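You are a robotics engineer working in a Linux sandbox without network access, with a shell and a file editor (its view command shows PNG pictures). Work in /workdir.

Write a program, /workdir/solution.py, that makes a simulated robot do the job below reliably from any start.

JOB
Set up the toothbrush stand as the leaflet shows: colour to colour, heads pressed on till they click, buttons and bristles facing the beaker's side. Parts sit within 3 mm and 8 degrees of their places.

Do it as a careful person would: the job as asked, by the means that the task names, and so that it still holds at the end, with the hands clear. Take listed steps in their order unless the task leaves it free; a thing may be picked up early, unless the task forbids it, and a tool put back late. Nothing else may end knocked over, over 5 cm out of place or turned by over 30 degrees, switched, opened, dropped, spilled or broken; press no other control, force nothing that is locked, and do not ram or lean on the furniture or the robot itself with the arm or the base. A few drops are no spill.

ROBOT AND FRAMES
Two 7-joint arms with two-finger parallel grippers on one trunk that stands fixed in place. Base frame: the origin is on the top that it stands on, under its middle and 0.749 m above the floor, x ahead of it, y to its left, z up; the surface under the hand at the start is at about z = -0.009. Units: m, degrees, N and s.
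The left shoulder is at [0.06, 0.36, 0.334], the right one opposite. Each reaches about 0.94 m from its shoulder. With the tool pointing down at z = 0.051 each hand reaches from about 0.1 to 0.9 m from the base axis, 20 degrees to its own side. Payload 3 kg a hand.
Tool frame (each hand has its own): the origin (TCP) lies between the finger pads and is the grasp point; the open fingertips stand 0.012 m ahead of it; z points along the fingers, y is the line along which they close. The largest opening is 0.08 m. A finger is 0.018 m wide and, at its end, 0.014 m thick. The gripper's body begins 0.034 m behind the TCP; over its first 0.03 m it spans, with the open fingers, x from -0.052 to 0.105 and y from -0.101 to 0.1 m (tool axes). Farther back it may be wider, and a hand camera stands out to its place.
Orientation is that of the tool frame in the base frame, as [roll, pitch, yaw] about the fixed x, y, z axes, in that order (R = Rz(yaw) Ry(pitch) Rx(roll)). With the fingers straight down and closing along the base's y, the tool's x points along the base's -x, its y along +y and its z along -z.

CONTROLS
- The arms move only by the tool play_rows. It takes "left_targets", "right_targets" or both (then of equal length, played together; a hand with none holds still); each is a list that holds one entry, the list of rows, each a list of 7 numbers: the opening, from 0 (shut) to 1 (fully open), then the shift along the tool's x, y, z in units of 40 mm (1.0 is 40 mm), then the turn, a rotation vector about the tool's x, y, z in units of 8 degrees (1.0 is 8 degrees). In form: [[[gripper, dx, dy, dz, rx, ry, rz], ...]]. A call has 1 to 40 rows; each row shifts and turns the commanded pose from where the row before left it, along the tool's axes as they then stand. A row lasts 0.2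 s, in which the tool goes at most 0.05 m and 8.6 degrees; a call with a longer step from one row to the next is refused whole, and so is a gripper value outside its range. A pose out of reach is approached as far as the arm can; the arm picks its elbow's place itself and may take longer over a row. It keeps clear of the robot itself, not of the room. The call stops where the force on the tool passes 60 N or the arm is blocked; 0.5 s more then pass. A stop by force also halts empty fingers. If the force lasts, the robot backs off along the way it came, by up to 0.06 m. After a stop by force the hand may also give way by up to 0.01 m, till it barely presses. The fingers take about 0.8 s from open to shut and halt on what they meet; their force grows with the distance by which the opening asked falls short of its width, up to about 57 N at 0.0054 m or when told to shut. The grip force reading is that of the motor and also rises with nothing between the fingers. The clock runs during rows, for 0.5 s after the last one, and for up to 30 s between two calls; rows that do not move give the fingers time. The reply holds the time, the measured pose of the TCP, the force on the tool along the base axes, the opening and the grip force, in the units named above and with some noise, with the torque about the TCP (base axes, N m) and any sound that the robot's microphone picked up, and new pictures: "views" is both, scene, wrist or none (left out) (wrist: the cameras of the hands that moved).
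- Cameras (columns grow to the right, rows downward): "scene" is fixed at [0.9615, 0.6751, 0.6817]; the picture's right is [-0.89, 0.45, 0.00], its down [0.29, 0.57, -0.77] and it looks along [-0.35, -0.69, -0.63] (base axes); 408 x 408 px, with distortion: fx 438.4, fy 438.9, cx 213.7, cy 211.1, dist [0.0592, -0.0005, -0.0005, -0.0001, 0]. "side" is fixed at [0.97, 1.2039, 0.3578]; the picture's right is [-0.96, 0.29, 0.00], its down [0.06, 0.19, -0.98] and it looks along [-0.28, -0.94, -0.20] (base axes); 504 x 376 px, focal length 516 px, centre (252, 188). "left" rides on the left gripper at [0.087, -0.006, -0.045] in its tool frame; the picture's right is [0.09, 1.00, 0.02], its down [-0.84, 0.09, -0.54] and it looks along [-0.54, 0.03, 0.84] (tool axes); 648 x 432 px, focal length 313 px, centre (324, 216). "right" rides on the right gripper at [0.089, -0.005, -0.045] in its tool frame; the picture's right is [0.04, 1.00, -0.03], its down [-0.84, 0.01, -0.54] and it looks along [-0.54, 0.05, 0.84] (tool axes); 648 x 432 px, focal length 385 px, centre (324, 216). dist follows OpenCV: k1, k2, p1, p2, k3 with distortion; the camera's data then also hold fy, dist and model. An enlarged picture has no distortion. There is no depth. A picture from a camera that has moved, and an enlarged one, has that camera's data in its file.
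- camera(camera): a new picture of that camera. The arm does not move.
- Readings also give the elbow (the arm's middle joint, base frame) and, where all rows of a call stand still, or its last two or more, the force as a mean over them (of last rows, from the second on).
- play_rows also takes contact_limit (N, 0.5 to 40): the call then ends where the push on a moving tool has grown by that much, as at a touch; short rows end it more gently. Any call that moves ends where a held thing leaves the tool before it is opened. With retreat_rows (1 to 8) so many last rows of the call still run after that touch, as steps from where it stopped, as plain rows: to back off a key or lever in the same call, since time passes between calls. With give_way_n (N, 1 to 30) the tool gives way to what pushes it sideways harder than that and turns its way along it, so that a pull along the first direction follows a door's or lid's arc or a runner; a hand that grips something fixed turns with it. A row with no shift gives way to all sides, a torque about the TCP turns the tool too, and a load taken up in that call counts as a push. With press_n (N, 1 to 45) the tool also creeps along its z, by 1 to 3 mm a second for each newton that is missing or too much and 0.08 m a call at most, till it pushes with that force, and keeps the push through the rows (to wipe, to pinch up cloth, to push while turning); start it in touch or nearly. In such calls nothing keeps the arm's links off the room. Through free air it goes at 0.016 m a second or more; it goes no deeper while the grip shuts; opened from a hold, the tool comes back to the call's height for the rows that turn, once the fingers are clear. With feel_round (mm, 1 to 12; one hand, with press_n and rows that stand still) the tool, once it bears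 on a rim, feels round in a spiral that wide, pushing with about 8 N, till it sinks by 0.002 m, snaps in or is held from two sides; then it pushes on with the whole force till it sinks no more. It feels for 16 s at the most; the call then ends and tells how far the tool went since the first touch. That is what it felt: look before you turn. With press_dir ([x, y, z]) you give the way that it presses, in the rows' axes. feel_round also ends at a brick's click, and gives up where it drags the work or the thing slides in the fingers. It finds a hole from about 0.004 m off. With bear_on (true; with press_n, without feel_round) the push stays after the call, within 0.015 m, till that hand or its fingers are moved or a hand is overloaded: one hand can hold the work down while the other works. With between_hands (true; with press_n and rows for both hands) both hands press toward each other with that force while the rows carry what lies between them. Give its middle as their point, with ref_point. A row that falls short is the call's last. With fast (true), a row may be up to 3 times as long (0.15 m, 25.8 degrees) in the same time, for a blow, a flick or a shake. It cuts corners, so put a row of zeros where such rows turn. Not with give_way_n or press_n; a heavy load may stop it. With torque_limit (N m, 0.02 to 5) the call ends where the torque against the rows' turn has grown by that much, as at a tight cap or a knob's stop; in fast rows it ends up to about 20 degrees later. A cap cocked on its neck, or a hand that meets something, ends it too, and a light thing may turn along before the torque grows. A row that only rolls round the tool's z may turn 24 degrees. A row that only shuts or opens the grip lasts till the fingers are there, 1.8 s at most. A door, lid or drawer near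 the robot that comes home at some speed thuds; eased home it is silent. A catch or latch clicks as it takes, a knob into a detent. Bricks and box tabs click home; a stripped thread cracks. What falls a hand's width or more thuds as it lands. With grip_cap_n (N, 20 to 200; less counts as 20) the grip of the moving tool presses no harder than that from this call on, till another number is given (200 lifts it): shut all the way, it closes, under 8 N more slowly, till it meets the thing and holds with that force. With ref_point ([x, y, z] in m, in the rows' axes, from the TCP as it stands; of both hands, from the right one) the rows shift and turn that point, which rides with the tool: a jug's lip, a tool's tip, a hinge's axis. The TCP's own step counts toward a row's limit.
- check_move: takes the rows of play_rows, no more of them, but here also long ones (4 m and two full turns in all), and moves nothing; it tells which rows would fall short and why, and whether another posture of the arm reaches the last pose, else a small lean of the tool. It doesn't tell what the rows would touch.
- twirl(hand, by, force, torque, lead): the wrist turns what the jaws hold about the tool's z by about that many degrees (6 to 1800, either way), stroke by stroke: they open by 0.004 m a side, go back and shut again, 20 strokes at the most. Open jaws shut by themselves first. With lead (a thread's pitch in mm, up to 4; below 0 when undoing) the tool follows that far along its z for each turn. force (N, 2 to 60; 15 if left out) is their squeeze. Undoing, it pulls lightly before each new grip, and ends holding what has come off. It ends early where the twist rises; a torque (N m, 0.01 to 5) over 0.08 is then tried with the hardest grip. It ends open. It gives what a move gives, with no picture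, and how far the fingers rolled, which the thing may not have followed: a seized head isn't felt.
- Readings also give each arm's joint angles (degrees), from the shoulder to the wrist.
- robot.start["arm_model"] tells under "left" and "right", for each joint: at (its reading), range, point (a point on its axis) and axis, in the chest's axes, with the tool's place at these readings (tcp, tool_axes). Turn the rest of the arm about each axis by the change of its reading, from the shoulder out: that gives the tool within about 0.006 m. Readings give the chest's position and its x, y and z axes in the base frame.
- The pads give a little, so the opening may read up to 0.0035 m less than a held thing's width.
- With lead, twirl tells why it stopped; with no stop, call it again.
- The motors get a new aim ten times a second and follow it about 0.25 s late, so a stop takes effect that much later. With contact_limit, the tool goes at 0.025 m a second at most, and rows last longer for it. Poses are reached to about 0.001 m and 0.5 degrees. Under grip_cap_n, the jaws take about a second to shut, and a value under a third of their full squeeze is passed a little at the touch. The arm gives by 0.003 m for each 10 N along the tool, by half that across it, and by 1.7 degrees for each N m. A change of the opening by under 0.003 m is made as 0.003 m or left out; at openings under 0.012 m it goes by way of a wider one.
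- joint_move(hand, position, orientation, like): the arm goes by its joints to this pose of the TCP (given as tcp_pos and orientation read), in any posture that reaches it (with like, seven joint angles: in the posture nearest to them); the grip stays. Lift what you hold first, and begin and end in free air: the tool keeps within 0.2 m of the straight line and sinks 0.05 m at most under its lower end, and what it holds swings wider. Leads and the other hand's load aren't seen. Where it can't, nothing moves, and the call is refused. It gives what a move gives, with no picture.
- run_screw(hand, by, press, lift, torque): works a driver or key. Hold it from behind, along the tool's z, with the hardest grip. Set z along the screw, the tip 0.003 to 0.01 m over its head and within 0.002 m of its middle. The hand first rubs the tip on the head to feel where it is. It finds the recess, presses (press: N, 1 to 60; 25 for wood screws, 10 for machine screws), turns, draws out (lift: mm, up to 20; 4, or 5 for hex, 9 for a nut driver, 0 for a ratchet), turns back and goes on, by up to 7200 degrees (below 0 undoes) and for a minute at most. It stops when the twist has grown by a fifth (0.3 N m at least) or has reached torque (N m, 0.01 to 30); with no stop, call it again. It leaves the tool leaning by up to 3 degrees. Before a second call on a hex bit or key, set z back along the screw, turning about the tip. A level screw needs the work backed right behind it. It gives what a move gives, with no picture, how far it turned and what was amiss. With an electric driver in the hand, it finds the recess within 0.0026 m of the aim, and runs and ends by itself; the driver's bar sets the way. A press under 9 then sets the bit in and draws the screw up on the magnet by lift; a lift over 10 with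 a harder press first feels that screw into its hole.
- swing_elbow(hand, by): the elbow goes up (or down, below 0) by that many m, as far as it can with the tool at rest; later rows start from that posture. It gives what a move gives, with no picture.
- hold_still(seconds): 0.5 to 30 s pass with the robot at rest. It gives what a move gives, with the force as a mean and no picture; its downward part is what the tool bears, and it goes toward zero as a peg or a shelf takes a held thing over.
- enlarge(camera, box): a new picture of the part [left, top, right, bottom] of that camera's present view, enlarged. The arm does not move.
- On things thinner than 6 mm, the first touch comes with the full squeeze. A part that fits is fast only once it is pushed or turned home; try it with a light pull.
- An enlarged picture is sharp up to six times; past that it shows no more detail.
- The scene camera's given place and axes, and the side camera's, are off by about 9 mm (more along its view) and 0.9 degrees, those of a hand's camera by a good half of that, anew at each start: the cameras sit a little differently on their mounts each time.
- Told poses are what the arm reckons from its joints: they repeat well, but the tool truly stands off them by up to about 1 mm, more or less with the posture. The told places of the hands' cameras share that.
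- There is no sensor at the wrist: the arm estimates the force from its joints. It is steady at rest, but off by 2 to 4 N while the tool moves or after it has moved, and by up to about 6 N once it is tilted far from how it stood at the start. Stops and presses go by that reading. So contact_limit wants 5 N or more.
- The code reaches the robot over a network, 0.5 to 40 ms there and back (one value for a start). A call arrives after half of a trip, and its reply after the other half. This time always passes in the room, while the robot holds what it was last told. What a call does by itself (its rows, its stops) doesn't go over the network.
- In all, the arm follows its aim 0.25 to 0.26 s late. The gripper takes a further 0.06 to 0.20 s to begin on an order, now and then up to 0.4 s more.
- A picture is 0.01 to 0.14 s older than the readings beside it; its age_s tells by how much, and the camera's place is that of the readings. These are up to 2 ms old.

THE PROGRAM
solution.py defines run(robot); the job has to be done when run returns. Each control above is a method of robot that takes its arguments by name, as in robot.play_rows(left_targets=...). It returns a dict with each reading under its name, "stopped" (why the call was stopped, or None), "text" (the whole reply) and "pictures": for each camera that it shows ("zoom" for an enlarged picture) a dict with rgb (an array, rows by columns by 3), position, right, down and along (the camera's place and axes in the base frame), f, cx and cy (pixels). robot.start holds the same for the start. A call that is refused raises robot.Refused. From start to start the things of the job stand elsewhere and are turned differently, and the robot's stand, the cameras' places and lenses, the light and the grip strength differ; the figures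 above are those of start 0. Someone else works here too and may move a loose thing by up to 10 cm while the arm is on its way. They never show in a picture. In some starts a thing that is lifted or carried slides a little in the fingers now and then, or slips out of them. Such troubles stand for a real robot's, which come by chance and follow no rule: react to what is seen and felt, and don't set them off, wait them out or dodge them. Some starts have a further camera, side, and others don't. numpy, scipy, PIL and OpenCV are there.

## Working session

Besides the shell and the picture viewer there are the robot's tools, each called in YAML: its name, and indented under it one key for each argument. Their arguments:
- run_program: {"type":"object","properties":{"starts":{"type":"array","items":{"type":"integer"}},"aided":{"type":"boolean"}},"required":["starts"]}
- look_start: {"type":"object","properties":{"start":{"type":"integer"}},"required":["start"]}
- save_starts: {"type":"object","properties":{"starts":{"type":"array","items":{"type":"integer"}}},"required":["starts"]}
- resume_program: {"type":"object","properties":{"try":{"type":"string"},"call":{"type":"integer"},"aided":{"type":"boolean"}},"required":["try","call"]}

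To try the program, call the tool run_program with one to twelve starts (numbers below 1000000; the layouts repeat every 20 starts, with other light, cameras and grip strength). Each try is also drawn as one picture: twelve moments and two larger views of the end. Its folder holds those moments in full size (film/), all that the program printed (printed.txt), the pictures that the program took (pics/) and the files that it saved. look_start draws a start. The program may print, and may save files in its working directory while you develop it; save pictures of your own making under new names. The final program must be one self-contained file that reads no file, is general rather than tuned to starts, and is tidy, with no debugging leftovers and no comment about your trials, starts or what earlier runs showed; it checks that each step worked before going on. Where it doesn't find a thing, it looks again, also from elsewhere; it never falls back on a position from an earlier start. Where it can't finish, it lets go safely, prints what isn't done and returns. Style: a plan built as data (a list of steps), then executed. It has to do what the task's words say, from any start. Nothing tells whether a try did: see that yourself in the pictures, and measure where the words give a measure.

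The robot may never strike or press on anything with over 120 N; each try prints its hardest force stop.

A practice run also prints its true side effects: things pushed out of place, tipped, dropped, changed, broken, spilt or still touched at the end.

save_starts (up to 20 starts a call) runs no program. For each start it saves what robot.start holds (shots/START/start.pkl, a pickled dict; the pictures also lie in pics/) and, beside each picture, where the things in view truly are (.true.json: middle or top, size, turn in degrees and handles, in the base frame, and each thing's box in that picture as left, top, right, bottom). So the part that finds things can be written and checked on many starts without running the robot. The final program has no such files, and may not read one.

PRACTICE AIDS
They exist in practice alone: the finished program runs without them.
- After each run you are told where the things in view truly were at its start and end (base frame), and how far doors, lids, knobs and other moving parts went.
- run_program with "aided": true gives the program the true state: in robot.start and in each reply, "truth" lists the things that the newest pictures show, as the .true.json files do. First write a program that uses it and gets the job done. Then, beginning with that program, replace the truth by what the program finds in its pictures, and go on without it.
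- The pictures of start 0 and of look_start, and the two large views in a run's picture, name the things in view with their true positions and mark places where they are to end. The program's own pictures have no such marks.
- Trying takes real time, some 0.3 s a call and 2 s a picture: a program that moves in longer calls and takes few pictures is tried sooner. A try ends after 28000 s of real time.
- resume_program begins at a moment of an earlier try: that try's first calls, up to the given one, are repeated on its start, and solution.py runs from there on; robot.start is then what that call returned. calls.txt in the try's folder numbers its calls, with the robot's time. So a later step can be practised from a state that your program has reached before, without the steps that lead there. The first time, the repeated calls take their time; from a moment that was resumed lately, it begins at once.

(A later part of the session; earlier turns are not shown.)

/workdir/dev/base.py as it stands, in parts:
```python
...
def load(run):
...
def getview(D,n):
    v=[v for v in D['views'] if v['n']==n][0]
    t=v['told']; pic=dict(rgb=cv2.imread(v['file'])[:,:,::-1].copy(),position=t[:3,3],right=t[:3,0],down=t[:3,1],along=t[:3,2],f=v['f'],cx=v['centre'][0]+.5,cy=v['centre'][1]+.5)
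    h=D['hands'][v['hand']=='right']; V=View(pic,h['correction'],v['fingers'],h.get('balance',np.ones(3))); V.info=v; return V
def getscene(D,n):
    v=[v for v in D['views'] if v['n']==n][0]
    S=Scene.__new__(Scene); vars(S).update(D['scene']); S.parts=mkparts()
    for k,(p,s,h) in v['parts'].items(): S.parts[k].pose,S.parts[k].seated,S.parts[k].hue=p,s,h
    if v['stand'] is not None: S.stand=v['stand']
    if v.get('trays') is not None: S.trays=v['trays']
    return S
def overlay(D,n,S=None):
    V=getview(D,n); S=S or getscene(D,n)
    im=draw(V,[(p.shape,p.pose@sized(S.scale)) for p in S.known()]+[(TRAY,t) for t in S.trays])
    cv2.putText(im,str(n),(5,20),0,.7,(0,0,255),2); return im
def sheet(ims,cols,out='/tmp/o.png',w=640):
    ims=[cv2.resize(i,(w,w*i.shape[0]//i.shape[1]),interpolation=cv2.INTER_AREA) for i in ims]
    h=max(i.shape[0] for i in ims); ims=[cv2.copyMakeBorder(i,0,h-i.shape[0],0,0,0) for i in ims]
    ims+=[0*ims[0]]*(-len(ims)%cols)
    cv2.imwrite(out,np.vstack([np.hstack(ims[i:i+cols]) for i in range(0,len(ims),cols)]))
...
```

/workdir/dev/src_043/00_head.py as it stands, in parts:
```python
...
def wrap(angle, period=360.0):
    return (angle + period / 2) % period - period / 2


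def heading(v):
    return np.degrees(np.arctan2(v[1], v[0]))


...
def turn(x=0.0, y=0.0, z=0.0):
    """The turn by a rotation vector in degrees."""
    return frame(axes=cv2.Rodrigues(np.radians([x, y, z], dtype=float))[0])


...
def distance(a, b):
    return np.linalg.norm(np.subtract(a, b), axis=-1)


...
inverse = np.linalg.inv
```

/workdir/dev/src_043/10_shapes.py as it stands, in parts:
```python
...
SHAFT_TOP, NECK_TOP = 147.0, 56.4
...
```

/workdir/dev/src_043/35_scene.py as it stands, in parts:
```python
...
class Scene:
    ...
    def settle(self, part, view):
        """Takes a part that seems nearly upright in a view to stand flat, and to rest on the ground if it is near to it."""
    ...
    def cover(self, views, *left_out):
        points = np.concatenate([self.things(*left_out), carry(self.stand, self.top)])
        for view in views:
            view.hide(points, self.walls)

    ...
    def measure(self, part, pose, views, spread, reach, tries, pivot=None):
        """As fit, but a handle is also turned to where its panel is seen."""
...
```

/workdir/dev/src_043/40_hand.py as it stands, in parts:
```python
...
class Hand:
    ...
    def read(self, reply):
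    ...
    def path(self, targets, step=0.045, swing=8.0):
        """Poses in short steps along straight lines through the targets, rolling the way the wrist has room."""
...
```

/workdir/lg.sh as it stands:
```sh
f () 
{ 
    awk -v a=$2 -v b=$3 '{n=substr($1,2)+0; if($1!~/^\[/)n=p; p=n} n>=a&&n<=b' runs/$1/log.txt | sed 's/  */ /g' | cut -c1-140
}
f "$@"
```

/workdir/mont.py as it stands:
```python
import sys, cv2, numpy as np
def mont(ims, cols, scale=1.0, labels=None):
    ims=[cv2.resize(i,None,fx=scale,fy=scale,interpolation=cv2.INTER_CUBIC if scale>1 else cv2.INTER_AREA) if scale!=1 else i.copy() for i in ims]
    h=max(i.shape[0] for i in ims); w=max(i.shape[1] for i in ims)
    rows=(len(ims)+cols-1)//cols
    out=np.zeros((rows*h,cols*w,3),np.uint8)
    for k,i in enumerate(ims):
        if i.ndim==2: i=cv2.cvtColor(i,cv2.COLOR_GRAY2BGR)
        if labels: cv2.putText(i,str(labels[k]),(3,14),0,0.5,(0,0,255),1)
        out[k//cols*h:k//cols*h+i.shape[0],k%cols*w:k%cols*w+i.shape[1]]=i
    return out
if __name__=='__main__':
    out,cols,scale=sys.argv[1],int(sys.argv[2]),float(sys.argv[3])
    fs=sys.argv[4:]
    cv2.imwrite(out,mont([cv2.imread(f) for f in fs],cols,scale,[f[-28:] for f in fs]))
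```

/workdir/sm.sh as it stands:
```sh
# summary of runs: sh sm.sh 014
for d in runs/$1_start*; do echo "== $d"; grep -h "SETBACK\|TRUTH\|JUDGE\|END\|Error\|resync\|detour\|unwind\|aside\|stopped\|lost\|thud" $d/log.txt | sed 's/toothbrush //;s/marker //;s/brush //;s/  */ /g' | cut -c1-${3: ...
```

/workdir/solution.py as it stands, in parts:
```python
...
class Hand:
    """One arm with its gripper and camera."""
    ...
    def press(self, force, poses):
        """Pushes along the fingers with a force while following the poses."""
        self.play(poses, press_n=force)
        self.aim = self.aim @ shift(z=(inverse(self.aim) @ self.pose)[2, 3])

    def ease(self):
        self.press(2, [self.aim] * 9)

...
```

run_program:
  starts: [280,285,291,294,296,299]
  aided: true

```text
start 280: the program ran to its end; ended at 663 s after 450 calls; force stops 0; side effects: none; picture: runs/044_start280/film.png
truly, at the start (base frame, m): toothbrush stand middle [0.537, -0.003, 0.006], turned 92.0 degrees; toothbrush handle middle [0.537, -0.341, 0.074], turned -21.0 degrees; marker ring middle [0.622, 0.267, 0.0], turned 173.0 degrees; toothbrush handle middle [0.545, -0.243, 0.074], turned -22.0 degrees; marker ring middle [0.701, 0.29, -0.004], turned -178.0 degrees; toothbrush handle middle [0.48, -0.233, 0.074], turned 146.0 degrees; marker ring middle [0.661, 0.319, 0.0], turned -179.0 degrees; toothbrush handle middle [0.482, -0.283, 0.074], turned -124.0 degrees; marker ring middle [0.594, 0.403, -0.004], turned -95.0 degrees; rinsing beaker middle [0.636, -0.293, 0.035], turned 137.0 degrees; travel toothpaste middle [0.476, 0.279, 0.062], turned 25.0 degrees; brush head middle [0.533, 0.21, 0.033], turned 98.0 degrees; brush head middle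 [0.565, 0.231, 0.033], turned 114.0 degrees; brush head middle [0.567, 0.283, 0.033], turned 62.0 degrees; brush head middle [0.557, 0.321, 0.033], turned 101.0 degrees; brush head tray middle [0.555, 0.262, -0.001], turned 87.0 degrees
truly, at the end (base frame, m): toothbrush stand middle [0.538, -0.003, 0.006], turned 92.0 degrees; toothbrush handle middle [0.498, -0.098, 0.078], turned 93.0 degrees; marker ring middle [0.498, -0.098, 0.131], turned 167.0 degrees; toothbrush handle middle [0.497, -0.036, 0.078], turned 93.0 degrees; marker ring middle [0.497, -0.036, 0.131], turned 139.0 degrees; toothbrush handle middle [0.493, 0.026, 0.078], turned 92.0 degrees; marker ring middle [0.493, 0.025, 0.131], turned 161.0 degrees; toothbrush handle middle [0.492, 0.088, 0.078], turned 93.0 degrees; marker ring middle [0.492, 0.088, 0.131], turned -137.0 degrees; rinsing beaker middle [0.573, -0.064, 0.049], turned 160.0 degrees; travel toothpaste middle [0.567, 0.06, 0.07], turned -88.0 degrees; brush head middle [0.498, -0.036, 0.173], turned 93.0 degrees; brush head middle [0.5, -0.098, 0.173], turned 92.0 degrees; brush head middle [0.494, 0.088, 0.173], turned 97.0 degrees; brush head middle [0.494, 0.026, 0.173], turned 92.0 degrees
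Setback (2x): dropped.
The toothbrush stand is set up.

start 285: the program ran to its end; ended at 661 s after 489 calls; force stops 0; side effects: none; picture: runs/044_start285/film.png
truly, at the start (base frame, m): toothbrush stand middle [0.521, 0.111, 0.012], turned 93.0 degrees; toothbrush handle middle [0.469, -0.172, 0.075], turned 85.0 degrees; marker ring middle [0.42, 0.359, 0.007], turned -24.0 degrees; toothbrush handle middle [0.521, -0.178, 0.075], turned -40.0 degrees; marker ring middle [0.638, 0.344, 0.003], turned 5.0 degrees; toothbrush handle middle [0.44, -0.254, 0.075], turned 115.0 degrees; marker ring middle [0.624, 0.516, 0.003], turned 160.0 degrees; toothbrush handle middle [0.545, -0.232, 0.075], turned -95.0 degrees; marker ring middle [0.396, 0.468, 0.007], turned -66.0 degrees; rinsing beaker middle [0.622, -0.202, 0.039], turned -40.0 degrees; travel toothpaste middle [0.527, 0.459, 0.064], turned 44.0 degrees; brush head middle [0.463, 0.288, 0.037], turned 13.0 degrees; brush head middle [0.479, 0.333, 0.037], turned 132.0 degrees; brush head middle [0.478, 0.413, 0.037], turned 75.0 degrees; brush head middle [0.453, 0.448, 0.037], turned 89.0 degrees; handle tray middle [0.549, -0.208, 0.004], turned 91.0 degrees
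truly, at the end (base frame, m): toothbrush stand middle [0.521, 0.111, 0.012], turned 93.0 degrees; toothbrush handle middle [0.486, 0.022, 0.079], turned 94.0 degrees; marker ring middle [0.486, 0.022, 0.128], turned -62.0 degrees; toothbrush handle middle [0.483, 0.08, 0.079], turned 93.0 degrees; marker ring middle [0.482, 0.08, 0.128], turned -22.0 degrees; toothbrush handle middle [0.48, 0.137, 0.079], turned 92.0 degrees; marker ring middle [0.48, 0.137, 0.128], turned 107.0 degrees; toothbrush handle middle [0.476, 0.195, 0.079], turned 92.0 degrees; marker ring middle [0.477, 0.195, 0.128], turned -133.0 degrees; rinsing beaker middle [0.554, 0.056, 0.051], turned -7.0 degrees; travel toothpaste middle [0.548, 0.17, 0.072], turned -85.0 degrees; brush head middle [0.478, 0.194, 0.167], turned 51.0 degrees; brush head middle [0.487, 0.022, 0.167], turned 89.0 degrees; brush head middle [0.484, 0.08, 0.167], turned 93.0 degrees; brush head middle [0.481, 0.137, 0.167], turned 91.0 degrees; hand towel middle [0.365, -0.802, 0.407], its own corners [[0.346, -0.636, 0.264], [0.37, -0.961, 0.264], [0.388, -0.969, 0.266], [0.357, -0.648, 0.266]], 9% lying open
Setback (2x): dropped.
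Setback (1x): the head (yellow) has not clicked.
The toothbrush stand is set up.

start 291: the program ran to its end; ended at 671 s after 470 calls; force stops 0; side effects: none; picture: runs/044_start291/film.png
truly, at the start (base frame, m): toothbrush stand middle [0.458, -0.059, 0.007], turned 136.0 degrees; toothbrush handle middle [0.623, -0.245, 0.074], turned -85.0 degrees; marker ring middle [0.322, 0.348, -0.003], turned -78.0 degrees; toothbrush handle middle [0.563, -0.28, 0.074], turned -81.0 degrees; marker ring middle [0.345, 0.185, 0.001], turned -174.0 degrees; toothbrush handle middle [0.631, -0.364, 0.074], turned 75.0 degrees; marker ring middle [0.248, 0.304, -0.003], turned -74.0 degrees; toothbrush handle middle [0.671, -0.293, 0.074], turned 21.0 degrees; marker ring middle [0.308, 0.243, 0.001], turned 127.0 degrees; rinsing beaker middle [0.772, -0.282, 0.036], turned -45.0 degrees; travel toothpaste middle [0.2, 0.156, 0.062], turned 147.0 degrees; brush head middle [0.342, 0.087, 0.033], turned 141.0 degrees; brush head middle [0.337, 0.148, 0.033], turned 173.0 degrees; brush head middle [0.276, 0.208, 0.033], turned 110.0 degrees; brush head middle [0.242, 0.233, 0.033], turned 101.0 degrees; leaflet middle [0.315, -0.288, 0.125], turned 132.0 degrees
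truly, at the end (base frame, m): toothbrush stand middle [0.458, -0.059, 0.007], turned 136.0 degrees; toothbrush handle middle [0.494, -0.154, 0.078], turned 137.0 degrees; marker ring middle [0.494, -0.155, 0.13], turned -45.0 degrees; toothbrush handle middle [0.451, -0.111, 0.078], turned 138.0 degrees; marker ring middle [0.451, -0.111, 0.13], turned 148.0 degrees; toothbrush handle middle [0.406, -0.068, 0.078], turned 135.0 degrees; marker ring middle [0.406, -0.068, 0.13], turned -97.0 degrees; toothbrush handle middle [0.364, -0.026, 0.078], turned 136.0 degrees; marker ring middle [0.363, -0.025, 0.13], turned 127.0 degrees; rinsing beaker middle [0.524, -0.08, 0.049], turned 65.0 degrees; travel toothpaste middle [0.437, 0.006, 0.07], turned 137.0 degrees; brush head middle [0.495, -0.153, 0.171], turned 135.0 degrees; brush head middle [0.452, -0.11, 0.171], turned 135.0 degrees; brush head middle [0.365, -0.024, 0.171], turned 135.0 degrees; brush head middle [0.407, -0.067, 0.171], turned 136.0 degrees; leaflet middle [0.315, -0.288, 0.125], turned 132.0 degrees
Setback (2x): dropped.
The toothbrush stand is set up.

start 294: the program ran to its end; ended at 661 s after 461 calls; force stops 0; side effects: none; picture: runs/044_start294/film.png
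truly, at the start (base frame, m): toothbrush stand middle [0.479, -0.006, 0.006], turned 91.0 degrees; toothbrush handle middle [0.488, -0.236, 0.073], turned -167.0 degrees; marker ring middle [0.667, 0.32, -0.004], turned 115.0 degrees; toothbrush handle middle [0.547, -0.324, 0.073], turned -142.0 degrees; marker ring middle [0.444, 0.198, 0.0], turned -147.0 degrees; toothbrush handle middle [0.556, -0.224, 0.073], turned 154.0 degrees; marker ring middle [0.672, 0.199, -0.004], turned -53.0 degrees; toothbrush handle middle [0.474, -0.369, 0.073], turned 176.0 degrees; marker ring middle [0.559, 0.407, -0.004], turned 35.0 degrees; rinsing beaker middle [0.615, -0.325, 0.035], turned 36.0 degrees; travel toothpaste middle [0.449, 0.387, 0.057], turned -74.0 degrees; brush head middle [0.49, 0.201, 0.032], turned 148.0 degrees; brush head middle [0.511, 0.246, 0.032], turned 96.0 degrees; brush head middle [0.486, 0.273, 0.032], turned 87.0 degrees; brush head middle [0.494, 0.335, 0.032], turned 93.0 degrees; handle tray middle [0.562, -0.29, -0.002], turned 99.0 degrees
truly, at the end (base frame, m): toothbrush stand middle [0.479, -0.006, 0.006], turned 91.0 degrees; toothbrush handle middle [0.438, -0.098, 0.077], turned 92.0 degrees; marker ring middle [0.438, -0.098, 0.129], turned 74.0 degrees; toothbrush handle middle [0.438, -0.036, 0.077], turned 92.0 degrees; marker ring middle [0.438, -0.036, 0.129], turned -179.0 degrees; toothbrush handle middle [0.436, 0.024, 0.077], turned 91.0 degrees; marker ring middle [0.436, 0.024, 0.129], turned -112.0 degrees; toothbrush handle middle [0.435, 0.085, 0.077], turned 95.0 degrees; marker ring middle [0.435, 0.086, 0.129], turned -14.0 degrees; rinsing beaker middle [0.512, -0.066, 0.048], turned 54.0 degrees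; travel toothpaste middle [0.509, 0.056, 0.069], turned -90.0 degrees; brush head middle [0.44, -0.098, 0.17], turned 91.0 degrees; brush head middle [0.438, 0.024, 0.17], turned 90.0 degrees; brush head middle [0.44, -0.036, 0.17], turned 84.0 degrees; brush head middle [0.436, 0.085, 0.17], turned 92.0 degrees
Setback (1x): the handle (orange) does not sit right.
Setback (2x): dropped.
The toothbrush stand is set up.

start 296: the program ran to its end; ended at 726 s after 495 calls; force stops 0; side effects: none; picture: runs/044_start296/film.png
truly, at the start (base frame, m): toothbrush stand middle [0.455, -0.001, 0.008], turned 88.0 degrees; toothbrush handle middle [0.518, -0.234, 0.074], turned 64.0 degrees; marker ring middle [0.627, 0.23, 0.002], turned 76.0 degrees; toothbrush handle middle [0.529, -0.363, 0.074], turned 67.0 degrees; marker ring middle [0.68, 0.244, 0.002], turned 67.0 degrees; toothbrush handle middle [0.489, -0.355, 0.074], turned -154.0 degrees; marker ring middle [0.594, 0.261, 0.002], turned 107.0 degrees; toothbrush handle middle [0.447, -0.244, 0.074], turned -81.0 degrees; marker ring middle [0.653, 0.352, 0.002], turned 141.0 degrees; rinsing beaker middle [0.572, -0.237, 0.037], turned -20.0 degrees; travel toothpaste middle [0.517, 0.387, 0.062], turned -153.0 degrees; brush head middle [0.567, 0.221, 0.034], turned 109.0 degrees; brush head middle [0.552, 0.262, 0.034], turned 113.0 degrees; brush head middle [0.588, 0.316, 0.034], turned 39.0 degrees; brush head middle [0.587, 0.37, 0.034], turned 96.0 degrees; handle tray middle [0.55, -0.303, -0.001], turned 106.0 degrees
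truly, at the end (base frame, m): toothbrush stand middle [0.53, -0.009, 0.008], turned 88.0 degrees; toothbrush handle middle [0.486, -0.098, 0.079], turned 90.0 degrees; marker ring middle [0.486, -0.098, 0.13], turned 23.0 degrees; toothbrush handle middle [0.487, -0.038, 0.079], turned 90.0 degrees; marker ring middle [0.487, -0.038, 0.13], turned 30.0 degrees; toothbrush handle middle [0.489, 0.023, 0.079], turned 92.0 degrees; marker ring middle [0.489, 0.023, 0.13], turned 105.0 degrees; toothbrush handle middle [0.492, 0.084, 0.079], turned 89.0 degrees; marker ring middle [0.492, 0.084, 0.13], turned 103.0 degrees; rinsing beaker middle [0.561, -0.071, 0.049], turned 8.0 degrees; travel toothpaste middle [0.563, 0.052, 0.071], turned 88.0 degrees; brush head middle [0.488, -0.038, 0.172], turned 88.0 degrees; brush head middle [0.488, -0.098, 0.172], turned 89.0 degrees; brush head middle [0.493, 0.084, 0.172], turned 88.0 degrees; brush head middle [0.491, 0.023, 0.172], turned 88.0 degrees
Setback (1x): the stand is not seen clearly.
Setback (1x): the right arm stopped in row 24 (right hand): the arm was blocked; the commanded pose is now the measured one.
Setback (2x): dropped.
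The toothbrush stand is set up.

start 299: the program ran to its end; ended at 654 s after 456 calls; force stops 0; side effects: none; picture: runs/044_start299/film.png
truly, at the start (base frame, m): toothbrush stand middle [0.432, -0.03, 0.006], turned 93.0 degrees; toothbrush handle middle [0.4, -0.313, 0.07], turned -83.0 degrees; marker ring middle [0.545, 0.26, 0.0], turned -95.0 degrees; toothbrush handle middle [0.481, -0.292, 0.07], turned -166.0 degrees; marker ring middle [0.548, 0.198, 0.0], turned -47.0 degrees; toothbrush handle middle [0.41, -0.393, 0.07], turned -156.0 degrees; marker ring middle [0.424, 0.253, 0.0], turned -43.0 degrees; toothbrush handle middle [0.499, -0.43, 0.07], turned -93.0 degrees; marker ring middle [0.561, 0.344, -0.004], turned 77.0 degrees; rinsing beaker middle [0.599, -0.313, 0.034], turned -77.0 degrees; travel toothpaste middle [0.654, 0.361, 0.055], turned -124.0 degrees; brush head middle [0.498, 0.137, 0.031], turned 77.0 degrees; brush head middle [0.502, 0.208, 0.031], turned 145.0 degrees; brush head middle [0.524, 0.233, 0.031], turned 70.0 degrees; brush head middle [0.497, 0.284, 0.031], turned 104.0 degrees; brush head tray middle [0.517, 0.217, -0.001], turned 90.0 degrees
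truly, at the end (base frame, m): toothbrush stand middle [0.432, -0.03, 0.006], turned 93.0 degrees; toothbrush handle middle [0.395, -0.121, 0.075], turned 92.0 degrees; marker ring middle [0.395, -0.12, 0.125], turned -148.0 degrees; toothbrush handle middle [0.392, -0.061, 0.075], turned 92.0 degrees; marker ring middle [0.392, -0.061, 0.125], turned -73.0 degrees; toothbrush handle middle [0.39, -0.001, 0.075], turned 94.0 degrees; marker ring middle [0.39, -0.001, 0.125], turned -81.0 degrees; toothbrush handle middle [0.387, 0.057, 0.075], turned 93.0 degrees; marker ring middle [0.388, 0.057, 0.125], turned 39.0 degrees; rinsing beaker middle [0.466, -0.087, 0.046], turned -31.0 degrees; travel toothpaste middle [0.459, 0.031, 0.067], turned 93.0 degrees; brush head middle [0.396, -0.121, 0.165], turned 93.0 degrees; brush head middle [0.393, -0.061, 0.165], turned 94.0 degrees; brush head middle [0.391, -0.001, 0.165], turned 93.0 degrees; brush head middle [0.389, 0.057, 0.165], turned 93.0 degrees
Setback (2x): dropped.
The toothbrush stand is set up.
```

```bash
cd /workdir && sh sm.sh 044 40 125 | grep -v "changed by as\|off by\|unwind"; for r in 280 285 294; do grep -h "pick head\|sits head" runs/044_start$r/log.txt | sed 's/  */ /g' | cut -c1-110 | uniq; done
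```

```text
== runs/044_start280
[100 p32] TRUTH in hand [-1. -0.8 2.4] yaw -3 tilt 0
[226 p54] SETBACK forced drop ring (teal) [622.8 266.6 25.3]
[229 p54] SETBACK dropped
[320 p69] SETBACK forced drop head (purple) [565.5 283.6 24.8]
[323 p69] SETBACK dropped
[330 p70] TRUTH moved head [0.567, 0.283, 0.033] 62.0 -> [0.565, 0.28, 0.033] 65.0 0
[447 p88] JUDGE [2. 5.] []
[447 p88] END cpu 36 rss 379 []
== runs/044_start285
[118 p35] TRUTH in hand [-1.2 0.6 2.5] yaw 1 tilt 0
[142 p39] detour [-83.6 -42.5 124.9 101. 40.1 58.9 23.1]
[238 p56] TRUTH in hand [ 0.4 -0. 0.3] yaw -0 tilt 6
[259 p59] TRUTH in hand [-0.5 -0.8 -0.6] yaw -4 tilt 0
[279 p61] SETBACK forced drop head (orange) [461. 289.8 32.4]
[282 p61] SETBACK dropped
[352 p74] TRUTH in hand [-0.5 -1.4 0.8] yaw -41 tilt 0
[364 p75] SETBACK the head (yellow) has not clicked
[409 p78] SETBACK forced drop beaker [ 621.8 -202.3 32.3]
[412 p78] SETBACK dropped
[417 p79] TRUTH moved rinsing beaker [0.622, -0.202, 0.039] -40.0 -> [0.619, -0.203, 0.039] -41.0 0
[486 p90] JUDGE [ 1.7 42. ] ['head (yellow) [-0.2 -1.4 -0.8] y42 t0']
[486 p90] END cpu 36 rss 379 []
== runs/044_start291
[195 p48] SETBACK forced drop ring (purple) [248.1 304.9 22.9]
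[198 p48] SETBACK dropped
[347 p71] detour [-69.7 25.2 110.7 141.7 -31. 52. -72.2]
[352 p71] resync [ 3.1 -0.2 -0.6] [0.1 0.1 0.2] [ 50.3 30.1 19.1 114.1 -15.4 38.1 -120.1]
[395 p75] SETBACK forced drop beaker [ 772.5 -280.7 226.4]
[396 p75] heard thud
[398 p75] SETBACK dropped
[402 p76] TRUTH moved rinsing beaker [0.772, -0.282, 0.036] -45.0 -> [0.687, -0.243, 0.025] -110.0 88
[436 p86] TRUTH in hand [ 2.8 1. -0.7] yaw 0 tilt 2
[467 p92] JUDGE [2.9 2. ] []
[467 p92] END cpu 36 rss 378 []
== runs/044_start294
[118 p36] TRUTH in hand [ 0.4 -0.1 2.3] yaw 3 tilt 0
[123 p37] SETBACK the handle (orange) does not sit right
[153 p42] TRUTH in hand [0.2 0.4 2.1] yaw 6 tilt 1
[210 p52] SETBACK forced drop ring (yellow) [557.8 406.7 21.9]
[213 p52] SETBACK dropped
[218 p53] TRUTH moved ring [0.559, 0.407, -0.004] 35.0 -> [0.558, 0.402, -0.004] 33.0 0
[301 p68] TRUTH in hand [0.3 0.1 0.6] yaw -6 tilt 0
[379 p76] SETBACK forced drop beaker [ 614. -325.2 25.4]
[382 p76] SETBACK dropped
[458 p88] JUDGE [1.7 7. ] ['head (orange) [ 0.8 1.1 -0.3] y7 t0']
[458 p88] END cpu 39 rss 379 []
== runs/044_start296
[28 p8] TRUTH moved stand [0.455, -0.001, 0.008] 88.0 -> [0.53, -0.009, 0.008] 88.0 0
[46 p13] SETBACK the stand is not seen clearly
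[154 p46] stopped stopped in row 24 (right hand): the arm was blocked; the commanded pose is now the measured one
[154 p46] SETBACK the right arm stopped in row 24 (right hand): the arm was blocked; the commanded pose is now the measured o
[156 p46] detour [ -94.1 51.7 102.3 134.5 -53.6 71.4 -116.4]
[175 p49] TRUTH in hand [-0.1 -0.6 -0.1] yaw 5 tilt 0
[234 p60] TRUTH in hand [-1.4 -0.2 2.3] yaw 0 tilt 0
[248 p62] SETBACK forced drop ring (orange) [679.7 243.8 26.9]
[251 p62] SETBACK dropped
[256 p63] TRUTH moved ring [0.68, 0.244, 0.002] 67.0 -> [0.675, 0.239, 0.002] 61.0 0
[449 p92] SETBACK forced drop tube [528.3 320. 87.1]
[450 p92] heard thud
[452 p92] SETBACK dropped
[456 p93] TRUTH moved travel toothpaste [0.517, 0.387, 0.062] -153.0 -> [0.526, 0.321, 0.062] -177.0 0
[492 p101] JUDGE [2.2 4. ] []
[492 p101] END cpu 41 rss 378 []
== runs/044_start299
[174 p45] SETBACK forced drop ring (purple) [423.6 253.2 25.3]
[177 p45] SETBACK dropped
[182 p46] TRUTH moved ring [0.424, 0.253, 0.0] -43.0 -> [0.422, 0.268, 0.0] -42.0 0
[341 p72] SETBACK forced drop head (yellow) [495.1 282.5 25.7]
[344 p72] SETBACK dropped
[349 p73] TRUTH in hand [ 0.5 -0.1 3.1] yaw 0 tilt 0
[453 p89] JUDGE [1.7 1. ] []
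[453 p89] END cpu 35 rss 381 []
[270 p63] pick head (teal) left 1.0 [562.7 230.6 48.7] lean 0 turn -0 open 21.5
[286 p65] sits head (teal) [-0. -0.6 0.1] -0.4 0.2
[294 p66] pick head (orange) left 1.4 [530.9 209.5 48.7] lean 0 turn 75 open 32.3
[309 p68] sits head (orange) [-0.4 0.9 0.8] 0.4 0.1
[316 p69] pick head (purple) left 1.4 [569.2 281.4 48.7] lean 0 turn 180 open 21.5
[331 p70] pick head (purple) left 0.7 [554.7 321. 48.7] lean 0 turn -0 open 21.5
[347 p72] sits head (purple) [-0.7 -0. -0.1] -0.3 0.2
[365 p78] pick head (yellow) left 1.4 [564.3 280.8 48.7] lean 0 turn 165 open 25.6
[381 p80] sits head (yellow) [ 0.3 0.1 -0.3] 4.3 0.2
[445 p88] sits head (teal) [ 1.1 -0.7 0.6] 0.2 0.2
[445 p88] sits head (orange) [0.4 0.3 0.5] 5.1 0.4
[445 p88] sits head (purple) [-0.6 -0.6 -0.2] 0.6 0.3
[445 p88] sits head (yellow) [ 1. -0.3 -0.3] 6.0 0.1
[252 p58] pick head (teal) left 0.7 [478.1 331.9 51. ] lean 0 turn 180 open 20.5
[267 p60] sits head (teal) [-0. -0.7 0.7] -4.0 0.2
[275 p61] pick head (orange) left 0.8 [460.9 289.7 51. ] lean 0 turn 180 open 20.5
[291 p62] pick head (orange) left 1.1 [474.2 414.6 51. ] lean 0 turn 90 open 28.1
[306 p64] sits head (orange) [-0.2 0.3 0.5] 0.2 0.6
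[312 p65] pick head (purple) left 2.4 [451. 446.8 51. ] lean 0 turn 180 open 20.5
[327 p67] sits head (purple) [-0.6 0.1 0.1] -2.2 0.3
[345 p73] pick head (yellow) left 0.7 [458.9 288.9 51. ] lean 0 turn 180 open 20.5
[370 p76] pick head (yellow) left 0.1 [475.5 194.3 182. ] lean 0 turn 180 open 20.5
[383 p77] sits head (yellow) [-0.8 -0.7 -0.3] 0.9 0.2
[484 p90] sits head (teal) [3.3 0.5 0.7] -6.6 0.3
[484 p90] sits head (orange) [ 4.1 -0.2 1.1] 0.4 0.5
[484 p90] sits head (purple) [ 1.4 1.9 -0.1] -5.2 0.5
[484 p90] sits head (yellow) [ 1.4 1.2 -0.4] -0.4 0.5
[271 p64] pick head (teal) left 0.8 [488.7 199.1 47.6] lean 0 turn -0 open 21.3
[286 p66] sits head (teal) [-0.5 0.5 -0.4] -0.4 0.1
[294 p67] pick head (orange) left 0.8 [484.2 272.9 47.6] lean 0 turn 90 open 29.2
[310 p69] sits head (orange) [0.8 0.7 0.3] -6.0 1.0
[317 p70] pick head (purple) left 0.6 [510.2 245.7 47.6] lean 0 turn 180 open 21.3
[332 p72] sits head (purple) [-0.1 -0. 0.8] -1.2 0.3
[338 p73] pick head (yellow) left 1.4 [497. 335. 47.6] lean 0 turn 180 open 21.3
[353 p75] sits head (yellow) [-0.3 -0.1 -0.2] 0.3 0.1
[456 p88] sits head (teal) [ 0.2 -0.1 0.5] -2.6 0.4
[456 p88] sits head (orange) [0.7 0. 0.4] -5.5 0.3
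[456 p88] sits head (purple) [-0.6 -0.5 0.8] -2.5 0.2
[456 p88] sits head (yellow) [-0.5 -0.3 0.2] -0.1 0.2
```

```bash
cd /workdir && bash lg.sh 044_start285 328 384 | grep -v tray; cat > /tmp/a.py <<'E'
exec(open('dev/base.py').read())
D=load('044_start285')
for n in (73,74,75,76,77):
    v=[v for v in D['views'] if v['n']==n][0]; p=v['parts'][('head','yellow')][0]
    print(n,[(t['yaw'],t['tilt']) for t in v['truth'] if t['name']=='brush head' and distance(t['centre'][:2],p[:2,3])<.012], heading(p[:3,1]))
sheet([overlay(D,n) for n in (73,75,76,58,60,67)],3,w=480)
E
python3 /tmp/a.py
```

```text
[339 p71] follow stand 0.83 [ 0.2 -1.6 0. ] [-0. -0. -0.1]
[339 p71] head (yellow) 0.95 0.81 [460.1 287.3 3.3] 1.0
[340 p72] closer 0.76 [460.2 287.4 3.5] 1.0
[344 p73] look head (yellow) 0.82 0.66 [-2.1 2.3 1.1] [ 0.1 -0.2 0.6]
[345 p73] pick head (yellow) left 0.7 [458.9 288.9 51. ] lean 0 turn 180 open 20.5
[348 p73] gripped 6.6 of 7.8 0.0 
[352 p74] TRUTH in hand [-0.5 -1.4 0.8] yaw -41 tilt 0
[352 p74] in hand 0.77 [-0.7 -1.6 0.6] [0.9 0.6 0. ] w 6.5
[352 p74] handle 0.90 [-1.3 -0. -0.5]
[354 p74] lowered [ 0.9 -0.1 12.3] [ 1.3 -0.1 -0.8]
[360 p74] pressed 55.6 False [ 7.6 -1.9 -0.5]
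[364 p75] look head (yellow) 0.60 0.11 [-2. 0. 0.1] [0.5 0.6 1.2]
[364 p75] SETBACK the head (yellow) has not clicked
[364 p75] STEP fit head yellow 1 523.1 242.5
[369 p76] look head (yellow) 0.65 0.32 [-0.1 0.3 0.3] [ 0.1 0.1 -0.7]
[370 p76] pick head (yellow) left 0.1 [475.5 194.3 182. ] lean 0 turn 180 open 20.5
[373 p76] gripped 6.7 of 7.8 0.0 
[379 p76] pressed 54.0 False [ 5.2 -1.6 -0.4]
[383 p77] look head (yellow) 0.61 0.12 [-0.5 -0.9 -0.2] [ 0.1 -0.2 0.2]
[383 p77] sits head (yellow) [-0.8 -0.7 -0.3] 0.9 0.2
[383 p77] STEP fit beaker None 0 547.4 242.5
[383 p77] sits beaker [ 52.4 -260.9 -12.9] 0.0 0.0
73 [(28.0, 0)] 28.24251871129002
74 [(52.0, 0)] 93.3971653868618
75 [(52.0, 1)] 93.49823076191151
76 [(52.0, 1)] 94.66898101330641
77 [(51.0, 0)] 94.02411882836721
```

View /tmp/o.png

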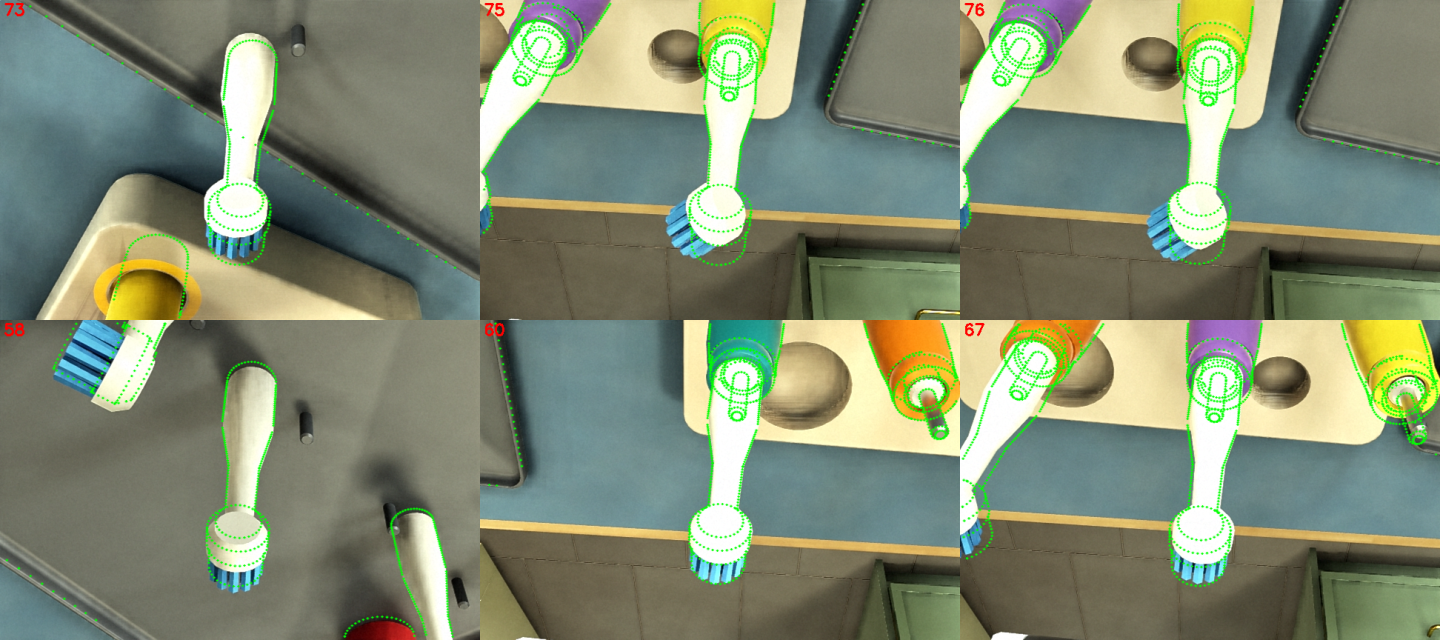

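```bash
cd /workdir && cat > dev/twist.py <<'E'
exec(open('dev/base.py').read())
R=[]
for f in sorted(glob.glob('runs/0*/data.pkl')):
    if '/042' in f or f[5:8]<(sys.argv+['0'])[1]: continue
    try: D=pickle.load(open(f,'rb'))
    except Exception: continue
    if not D.get('scene'): continue
    V=D['views']
    for prev,v,nx in zip(V,V[1:],V[2:]):
        if v.get('load') and v['load'][0]=='head' and v['truth'] and not prev.get('load'):
            p=v['pose']@v['held']; s=D['scene']['scale']
            if p[2,2]<.98 or v['held'][2,2]>-.98: continue
            ts=[t for t in v['truth'] if t['name']=='brush head' and distance(t['centre'][:2],p[:2,3])<.012]
            t0=min([t for t in prev['truth'] if t['name']=='brush head'],key=lambda t:distance(t['centre'][:2],prev['pose'][:2,3]))
            ln=[l for l in open(f[:-8]+'log.txt') if ' p%d] pick'%prev['n'] in l] if os.path.exists(f[:-8]+'log.txt') else []
            if ts and ln:
                tcp=np.array(ln[0].split('[')[2].split(']')[0].split(),float)/1e3
                ax=np.array(t0['centre'])-turn(z=t0['yaw']-90)[:3,0]*1.5*s
                hold=inverse(v['held']); a=round(heading(hold[:3,0])/15)*15
                dz=(v['pose'][2,3]-ts[0]['centre'][2])-(tcp[2]-t0['centre'][2])
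                R.append((round(wrap(ts[0]['yaw']-heading(p[:3,1]))),a,round(wrap(heading(p[:3,1])-t0['yaw'])),round(dz*1e3,1),((ax-tcp)@prev['pose'][:3,:3]*1e3)[:2].round(1),round((tcp[2]-t0['centre'][2]-(NECK_TOP*s-.007-35*s))*1e3,1),round(s*1e3,2),f[5:-9]))
print('twist hold handturn slide offset high scale')
for r in R:
    if abs(r[0])>2: print(*r)
print(len(R),np.percentile([r[3] for r in R],[5,25,50,75,95]), np.std([r[4] for r in R],0))
E
python3 dev/twist.py
```

```text
twist hold handturn slide offset high scale
-8 15 -25 2.8 [0.2 0.1] -0.3 1.05 015_start116
6 0 40 2.0 [1.3 0. ] -0.7 1.01 026_start123
3 180 2 1.0 [0.8 0.7] 0.6 1.01 026_start123
-4 -75 -38 0.2 [ 1.  -0.8] 0.5 1.05 031_start171
9 75 1 1.5 [0.3 1. ] 0.1 1.05 037_start175
3 75 63 0.2 [ 0.7 -0.1] 0.5 1.02 041_start233
-3 105 43 0.3 [ 0.2 -0. ] 0.8 1.02 041_start233
-4 180 -78 -0.5 [ 0.3 -0.3] 0.8 1.02 041_start233
-3 90 -50 -0.1 [ 0.  -0.3] 0.8 1.02 041_start233
-14 -120 63 0.7 [0.2 0.2] 0.3 1.05 041_start235
3 75 -29 0.2 [0.5 0. ] 0.3 1.05 041_start235
4 165 27 1.3 [ 0.5 -0.6] -0.1 1.07 044_start280
-4 180 -39 -0.6 [0.1 0.2] -0.3 0.99 044_start285
-41 180 65 0.7 [-0.8  2.4] -0.3 0.99 044_start285
-6 90 4 -0.1 [0.2 0.2] 0.2 1.05 044_start294
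199 [-1.4  -0.7  -0.3   0.2   1.21] [0.88 0.55]
```

```bash
cd /workdir && cat > dev/x_twist2.py <<'E'
def run(robot):
    h=min((Hand(robot,n) for n in('left','right')),key=lambda h:h.width); h.opening=0
    def say(tag):
        T=robot.camera(camera='scene')['truth']
        print(tag,[(t['name'][-4:],t['yaw'],t['centre'][2]) for t in T if distance(t['centre'][:2],h.pose[:2,3])<.012],h.force,h.reply.get('heard'),h.reply[h.name+'_wrist_torque'])
    say('start')
    for f,a in((12,7),(12,7),(25,7),(25,7),(40,7),(40,7)):
        h.press(f,[h.aim]*8+[h.aim@turn(z=-t) for t in np.linspace(0,a,6)]); say(str(f))
    h.ease()
E
cat src/*.py dev/x_twist2.py | grep -v "^ *note(" > solution.py; sed -n 527,532p runs/041_start235/calls.txt
```

```text
527 883.3 s check_move
528 884.8 s play_rows
529 887.1 s play_rows
530 888.4 s play_rows
531 890.0 s play_rows
532 892.1 s play_rows
```

resume_program:
  try: "044_start285"
  call: 373
  aided: true

```text
start 285: the program ran to its end; ended at 552 s after 16 calls; force stops 0; side effects: brush head0 is still touched; picture: runs/045_start285/film.png
truly, at the start (base frame, m): toothbrush stand middle [0.521, 0.111, 0.012], turned 93.0 degrees; toothbrush handle middle [0.469, -0.172, 0.075], turned 85.0 degrees; marker ring middle [0.42, 0.359, 0.007], turned -24.0 degrees; toothbrush handle middle [0.521, -0.178, 0.075], turned -40.0 degrees; marker ring middle [0.638, 0.344, 0.003], turned 5.0 degrees; toothbrush handle middle [0.44, -0.254, 0.075], turned 115.0 degrees; marker ring middle [0.624, 0.516, 0.003], turned 160.0 degrees; toothbrush handle middle [0.545, -0.232, 0.075], turned -95.0 degrees; marker ring middle [0.396, 0.468, 0.007], turned -66.0 degrees; rinsing beaker middle [0.622,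 -0.202, 0.039], turned -40.0 degrees; travel toothpaste middle [0.527, 0.459, 0.064], turned 44.0 degrees; brush head middle [0.463, 0.288, 0.037], turned 13.0 degrees; brush head middle [0.479, 0.333, 0.037], turned 132.0 degrees; brush head middle [0.478, 0.413, 0.037], turned 75.0 degrees; brush head middle [0.453, 0.448, 0.037], turned 89.0 degrees; handle tray middle [0.549, -0.208, 0.004], turned 91.0 degrees
truly, at the end (base frame, m): toothbrush stand middle [0.521, 0.111, 0.012], turned 93.0 degrees; toothbrush handle middle [0.486, 0.022, 0.079], turned 94.0 degrees; marker ring middle [0.486, 0.022, 0.128], turned -62.0 degrees; toothbrush handle middle [0.483, 0.08, 0.079], turned 93.0 degrees; marker ring middle [0.482, 0.08, 0.128], turned -22.0 degrees; toothbrush handle middle [0.48, 0.137, 0.079], turned 92.0 degrees; marker ring middle [0.48, 0.137, 0.128], turned 107.0 degrees; toothbrush handle middle [0.476, 0.195, 0.079], turned 107.0 degrees; marker ring middle [0.477, 0.194, 0.128], turned -119.0 degrees; rinsing beaker middle [0.622, -0.202, 0.039], turned -40.0 degrees; travel toothpaste middle [0.527, 0.459, 0.064], turned 44.0 degrees; brush head middle [0.478, 0.194, 0.167], turned 88.0 degrees; brush head middle [0.487, 0.022, 0.167], turned 89.0 degrees; brush head middle [0.484, 0.08, 0.167], turned 93.0 degrees; brush head middle [0.482, 0.137, 0.167], turned 91.0 degrees; brush head tray middle [0.48, 0.375, 0.006], turned 85.0 degrees
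start [('ndle', 93.0, 0.079), ('ring', -133.0, 0.128), ('head', 52.0, 0.167)] [0.9 0.9 0.2] None [0.05, -0.12, 0.27]
12 [('ndle', 97.0, 0.079), ('ring', -129.0, 0.128), ('head', 59.0, 0.167)] [ 0.6  0.5 11.3] None [0.02, 0.02, 0.17]
12 [('ndle', 103.0, 0.079), ('ring', -123.0, 0.128), ('head', 66.0, 0.167)] [-0.8  1.4 13. ] None [0.15, -0.14, 0.08]
25 [('ndle', 104.0, 0.079), ('ring', -122.0, 0.128), ('head', 72.0, 0.167)] [-1.8  2.7 26.6] None [0.32, -0.04, -0.14]
25 [('ndle', 105.0, 0.079), ('ring', -120.0, 0.128), ('head', 79.0, 0.167)] [-0.3  2.9 23.8] None [0.42, -0.09, 0.03]
40 [('ndle', 106.0, 0.079), ('ring', -120.0, 0.128), ('head', 83.0, 0.167)] [-2.2  3.4 39.5] None [0.49, 0.17, -0.04]
40 [('ndle', 107.0, 0.079), ('ring', -119.0, 0.128), ('head', 88.0, 0.167)] [-2.4  3.2 40.1] snap [0.59, 0.02, -0.17]
```

resume_program:
  try: "041_start235"
  call: 530
  aided: true

```text
start 235: the program ran to its end; ended at 909 s after 16 calls; force stops 1, the hardest at 60 N; side effects: brush head0 is still touched; picture: runs/046_start235/film.png
truly, at the start (base frame, m): toothbrush stand middle [0.444, -0.058, 0.014], turned 92.0 degrees; toothbrush handle middle [0.381, -0.295, 0.08], turned -41.0 degrees; marker ring middle [0.544, 0.357, 0.004], turned 45.0 degrees; toothbrush handle middle [0.458, -0.283, 0.08], turned 33.0 degrees; marker ring middle [0.536, 0.143, 0.008], turned -143.0 degrees; toothbrush handle middle [0.419, -0.407, 0.08], turned 118.0 degrees; marker ring middle [0.669, 0.218, 0.009], turned 113.0 degrees; toothbrush handle middle [0.472, -0.407, 0.08], turned 165.0 degrees; marker ring middle [0.632, 0.23, 0.008], turned -48.0 degrees; rinsing beaker middle [0.552, -0.363, 0.043], turned 154.0 degrees; travel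 toothpaste middle [0.441, 0.287, 0.068], turned 93.0 degrees; brush head middle [0.478, 0.173, 0.04], turned 40.0 degrees; brush head middle [0.503, 0.199, 0.04], turned 89.0 degrees; brush head middle [0.551, 0.231, 0.04], turned 12.0 degrees; brush head middle [0.54, 0.268, 0.04], turned 43.0 degrees; handle tray middle [0.486, -0.332, 0.005], turned 97.0 degrees
truly, at the end (base frame, m): toothbrush stand middle [0.444, -0.058, 0.014], turned 92.0 degrees; toothbrush handle middle [0.406, -0.151, 0.085], turned 99.0 degrees; marker ring middle [0.406, -0.151, 0.136], turned 35.0 degrees; toothbrush handle middle [0.403, -0.09, 0.085], turned 93.0 degrees; marker ring middle [0.404, -0.091, 0.136], turned -161.0 degrees; toothbrush handle middle [0.401, -0.031, 0.085], turned 93.0 degrees; marker ring middle [0.401, -0.03, 0.136], turned 172.0 degrees; toothbrush handle middle [0.399, 0.03, 0.085], turned 92.0 degrees; marker ring middle [0.399, 0.03, 0.136], turned -75.0 degrees; rinsing beaker middle [0.552, -0.363, 0.043], turned 154.0 degrees; travel toothpaste middle [0.44, 0.49, 0.065], turned 120.0 degrees; brush head middle [0.408, -0.15, 0.178], turned 109.0 degrees; brush head middle [0.532, 0.401, 0.036], turned 121.0 degrees; brush head middle [0.62, 0.489, 0.036], turned 30.0 degrees; brush head middle [0.652, 0.368, 0.036], turned 61.0 degrees; handle tray middle [0.486, -0.332, 0.005], turned 97.0 degrees
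start [('ndle', 91.0, 0.085), ('ring', 27.0, 0.136), ('head', 78.0, 0.178)] [ 0.3  1.1 -1.4] None [0.02, -0.04, -0.1]
12 [('ndle', 94.0, 0.085), ('ring', 29.0, 0.137), ('head', 85.0, 0.178)] [-2.1 -0.5 14.4] None [-0.08, 0.2, -0.09]
12 [('ndle', 96.0, 0.085), ('ring', 32.0, 0.137), ('head', 92.0, 0.178)] [-1.9  1.7 11.9] None [-0.15, 0.17, -0.06]
25 [('ndle', 97.0, 0.085), ('ring', 32.0, 0.137), ('head', 98.0, 0.178)] [-1.   1.1 25.2] None [-0.37, 0.39, -0.09]
25 [('ndle', 98.0, 0.085), ('ring', 33.0, 0.136), ('head', 104.0, 0.178)] [-4.3  0.1 24.9] None [-0.14, 0.01, -0.17]
40 [('ndle', 98.0, 0.085), ('ring', 34.0, 0.136), ('head', 107.0, 0.178)] [-2.5  0.4 37.9] None [-0.34, 0.01, -0.06]
40 [('ndle', 99.0, 0.085), ('ring', 35.0, 0.137), ('head', 109.0, 0.178)] [-1.7  0.6 40.3] None [-0.04, -0.1, -0.14]
```

```bash
cd /workdir && sed -n '/^def outline/,$p' src/20_vision.py; cat > /tmp/a.py <<'E'
exec(open('dev/base.py').read())
D=load('044_start285'); n=73
S=getscene(D,n); V=getview(D,n); p=S.parts['head','yellow']; S.cover([V],p)
print(V.info['pose'],p.pose[:3,3]*1e3,[t for t in V.info['truth'] if t['name']=='brush head' and t['centre'][2]<.1])
p.pose,sh=S.measure(p,p.pose,[V],[.002,.002,.001,.5,.5,6],.002,8); print(p.pose[:3,3]*1e3,sh)
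S.settle(p,V); print(p.pose[:3,3]*1e3)
sheet([overlay(D,n,S),overlay(D,74)],2)
E
python3 /tmp/a.py
```

```text
def outline(view, shape, to_camera):
    """The edge points of a shape that a view shows, with their pixels and their normals there."""
    points, ways = shape.edges(inverse(to_camera)[:3, 3])
    pixels = view.pixels(carry(to_camera, points))
    normals = unit(view.pixels(carry(to_camera, points + 0.05 * ways)) - pixels)[:, ::-1] * (1, -1)
    keep = view.sees(carry(to_camera, points))
    return points[keep], pixels[keep], normals[keep]


def edges_near(view, pixels, normals, reach, count=5):
    """The strongest edges of the picture along each normal: their offsets in pixels and weights."""
    steps = np.arange(-int(reach) - 1, int(reach) + 2)
    slope = view.slopes(pixels[:, None] + normals[:, None] * steps[:, None], normals[:, None])
    before, here, after = slope[:, :-2], slope[:, 1:-1], slope[:, 2:]
    peak = np.where((here > before) & (here >= after), here, 0)
    offset = steps[1:-1] + np.clip(0.5 * (after - before) / np.maximum(2 * here - before - after, 1e-6), -1, 1)
    best = np.argsort(-peak, 1)[:, :count]
    peak, offset = np.take_along_axis(peak, best, 1), np.take_along_axis(offset, best, 1)
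    return offset, peak ** 2 / (peak ** 2 + 0.04 ** 2)


def align(views, shape, to_camera, spread, reach, first=0.0):
    """Fits a shape's edges to those in pictures.

    to_camera(x, view) places the shape for the unknowns x, which are expected within spread of zero;
    reach is how far off the edges may be at first.
    Returns x, the share of the outline that lies on an edge, and the doubt left in x.
    """
    spread = np.asarray(spread, float)
    x, share, normal = np.zeros(len(spread)) + first, 0.0, np.eye(len(spread))
    for width in reach * np.array([1, 0.6, 0.3, 0.15, 0.05, 0]):
        rows = []
        for view in views:
            placed = to_camera(x * spread, view)
            points, pixels, normals = outline(view, shape, placed)
            if len(points) < 8:
                continue
            per_metre = view.f / np.median(carry(placed, points)[:, 2])
            sigma = max(width * per_metre, 0.15 * MM * per_metre, 0.7)
            moved = [view.pixels(carry(to_camera((x + d) * spread, view), points)) for d in np.eye(len(x)) * 1e-3]
            jacobian = ((np.array(moved) - pixels) * normals).sum(-1).T * 1e3
            offset, weight = edges_near(view, pixels, normals, min(2.5 * sigma + 2, 120))
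            rows.append((jacobian / sigma, offset / sigma, weight))
        if not rows:
            return 0 * x, 0.0, spread
        jacobian, offset, weight = (np.concatenate(v) for v in zip(*rows))
        step = np.zeros(len(x))
        for narrow in (1, 1, 1, 1.4, 1.4, 1.4) if width else (1,) * 5:
            pull = weight * np.exp(-0.5 * (narrow * (offset - (jacobian @ step)[:, None])) ** 2)
            total = pull.sum(1) + 1e-9
            trust = total / (total + 0.15)
            weighted = jacobian.T * trust * 0.25
            normal = weighted @ jacobian + np.eye(len(x))
            step = np.linalg.solve(normal, weighted @ ((pull * offset).sum(1) / total) - x)
        x += step
        share = ((np.abs(offset - (jacobian @ step)[:, None]) < 2) & (weight > 0.2)).any(1).mean()
    return x * spread, share, np.sqrt(np.diag(inverse(normal))) * spread


def align_widely(views, shape, to_camera, spread, reach, tries, enough=0.85):
    """As align, from several first guesses; keeps the best."""
    guesses = np.random.default_rng(0).normal(size=(tries, len(spread)))
    best = align(views, shape, to_camera, spread, reach)
    for first in guesses:
        if best[1] >= enough:
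            break
        best = max(best, align(views, shape, to_camera, spread, reach, first), key=lambda fit: fit[1])
    return best
[[-0.47  0.88 -0.    0.46]
 [ 0.88  0.47 -0.    0.29]
 [ 0.   -0.   -1.    0.11]
 [ 0.    0.    0.    1.  ]] [460.73 287.23   1.91] [{'name': 'brush head', 'centre': [0.462, 0.288, 0.037], 'size': [0.015, 0.018, 0.069], 'yaw': 28.0, 'tilt': 0, 'foot_top_z': [0.002, 0.072]}]
[458.64 289.49   2.97] 0.823076923076923
[458.91 288.86   1.91]
```

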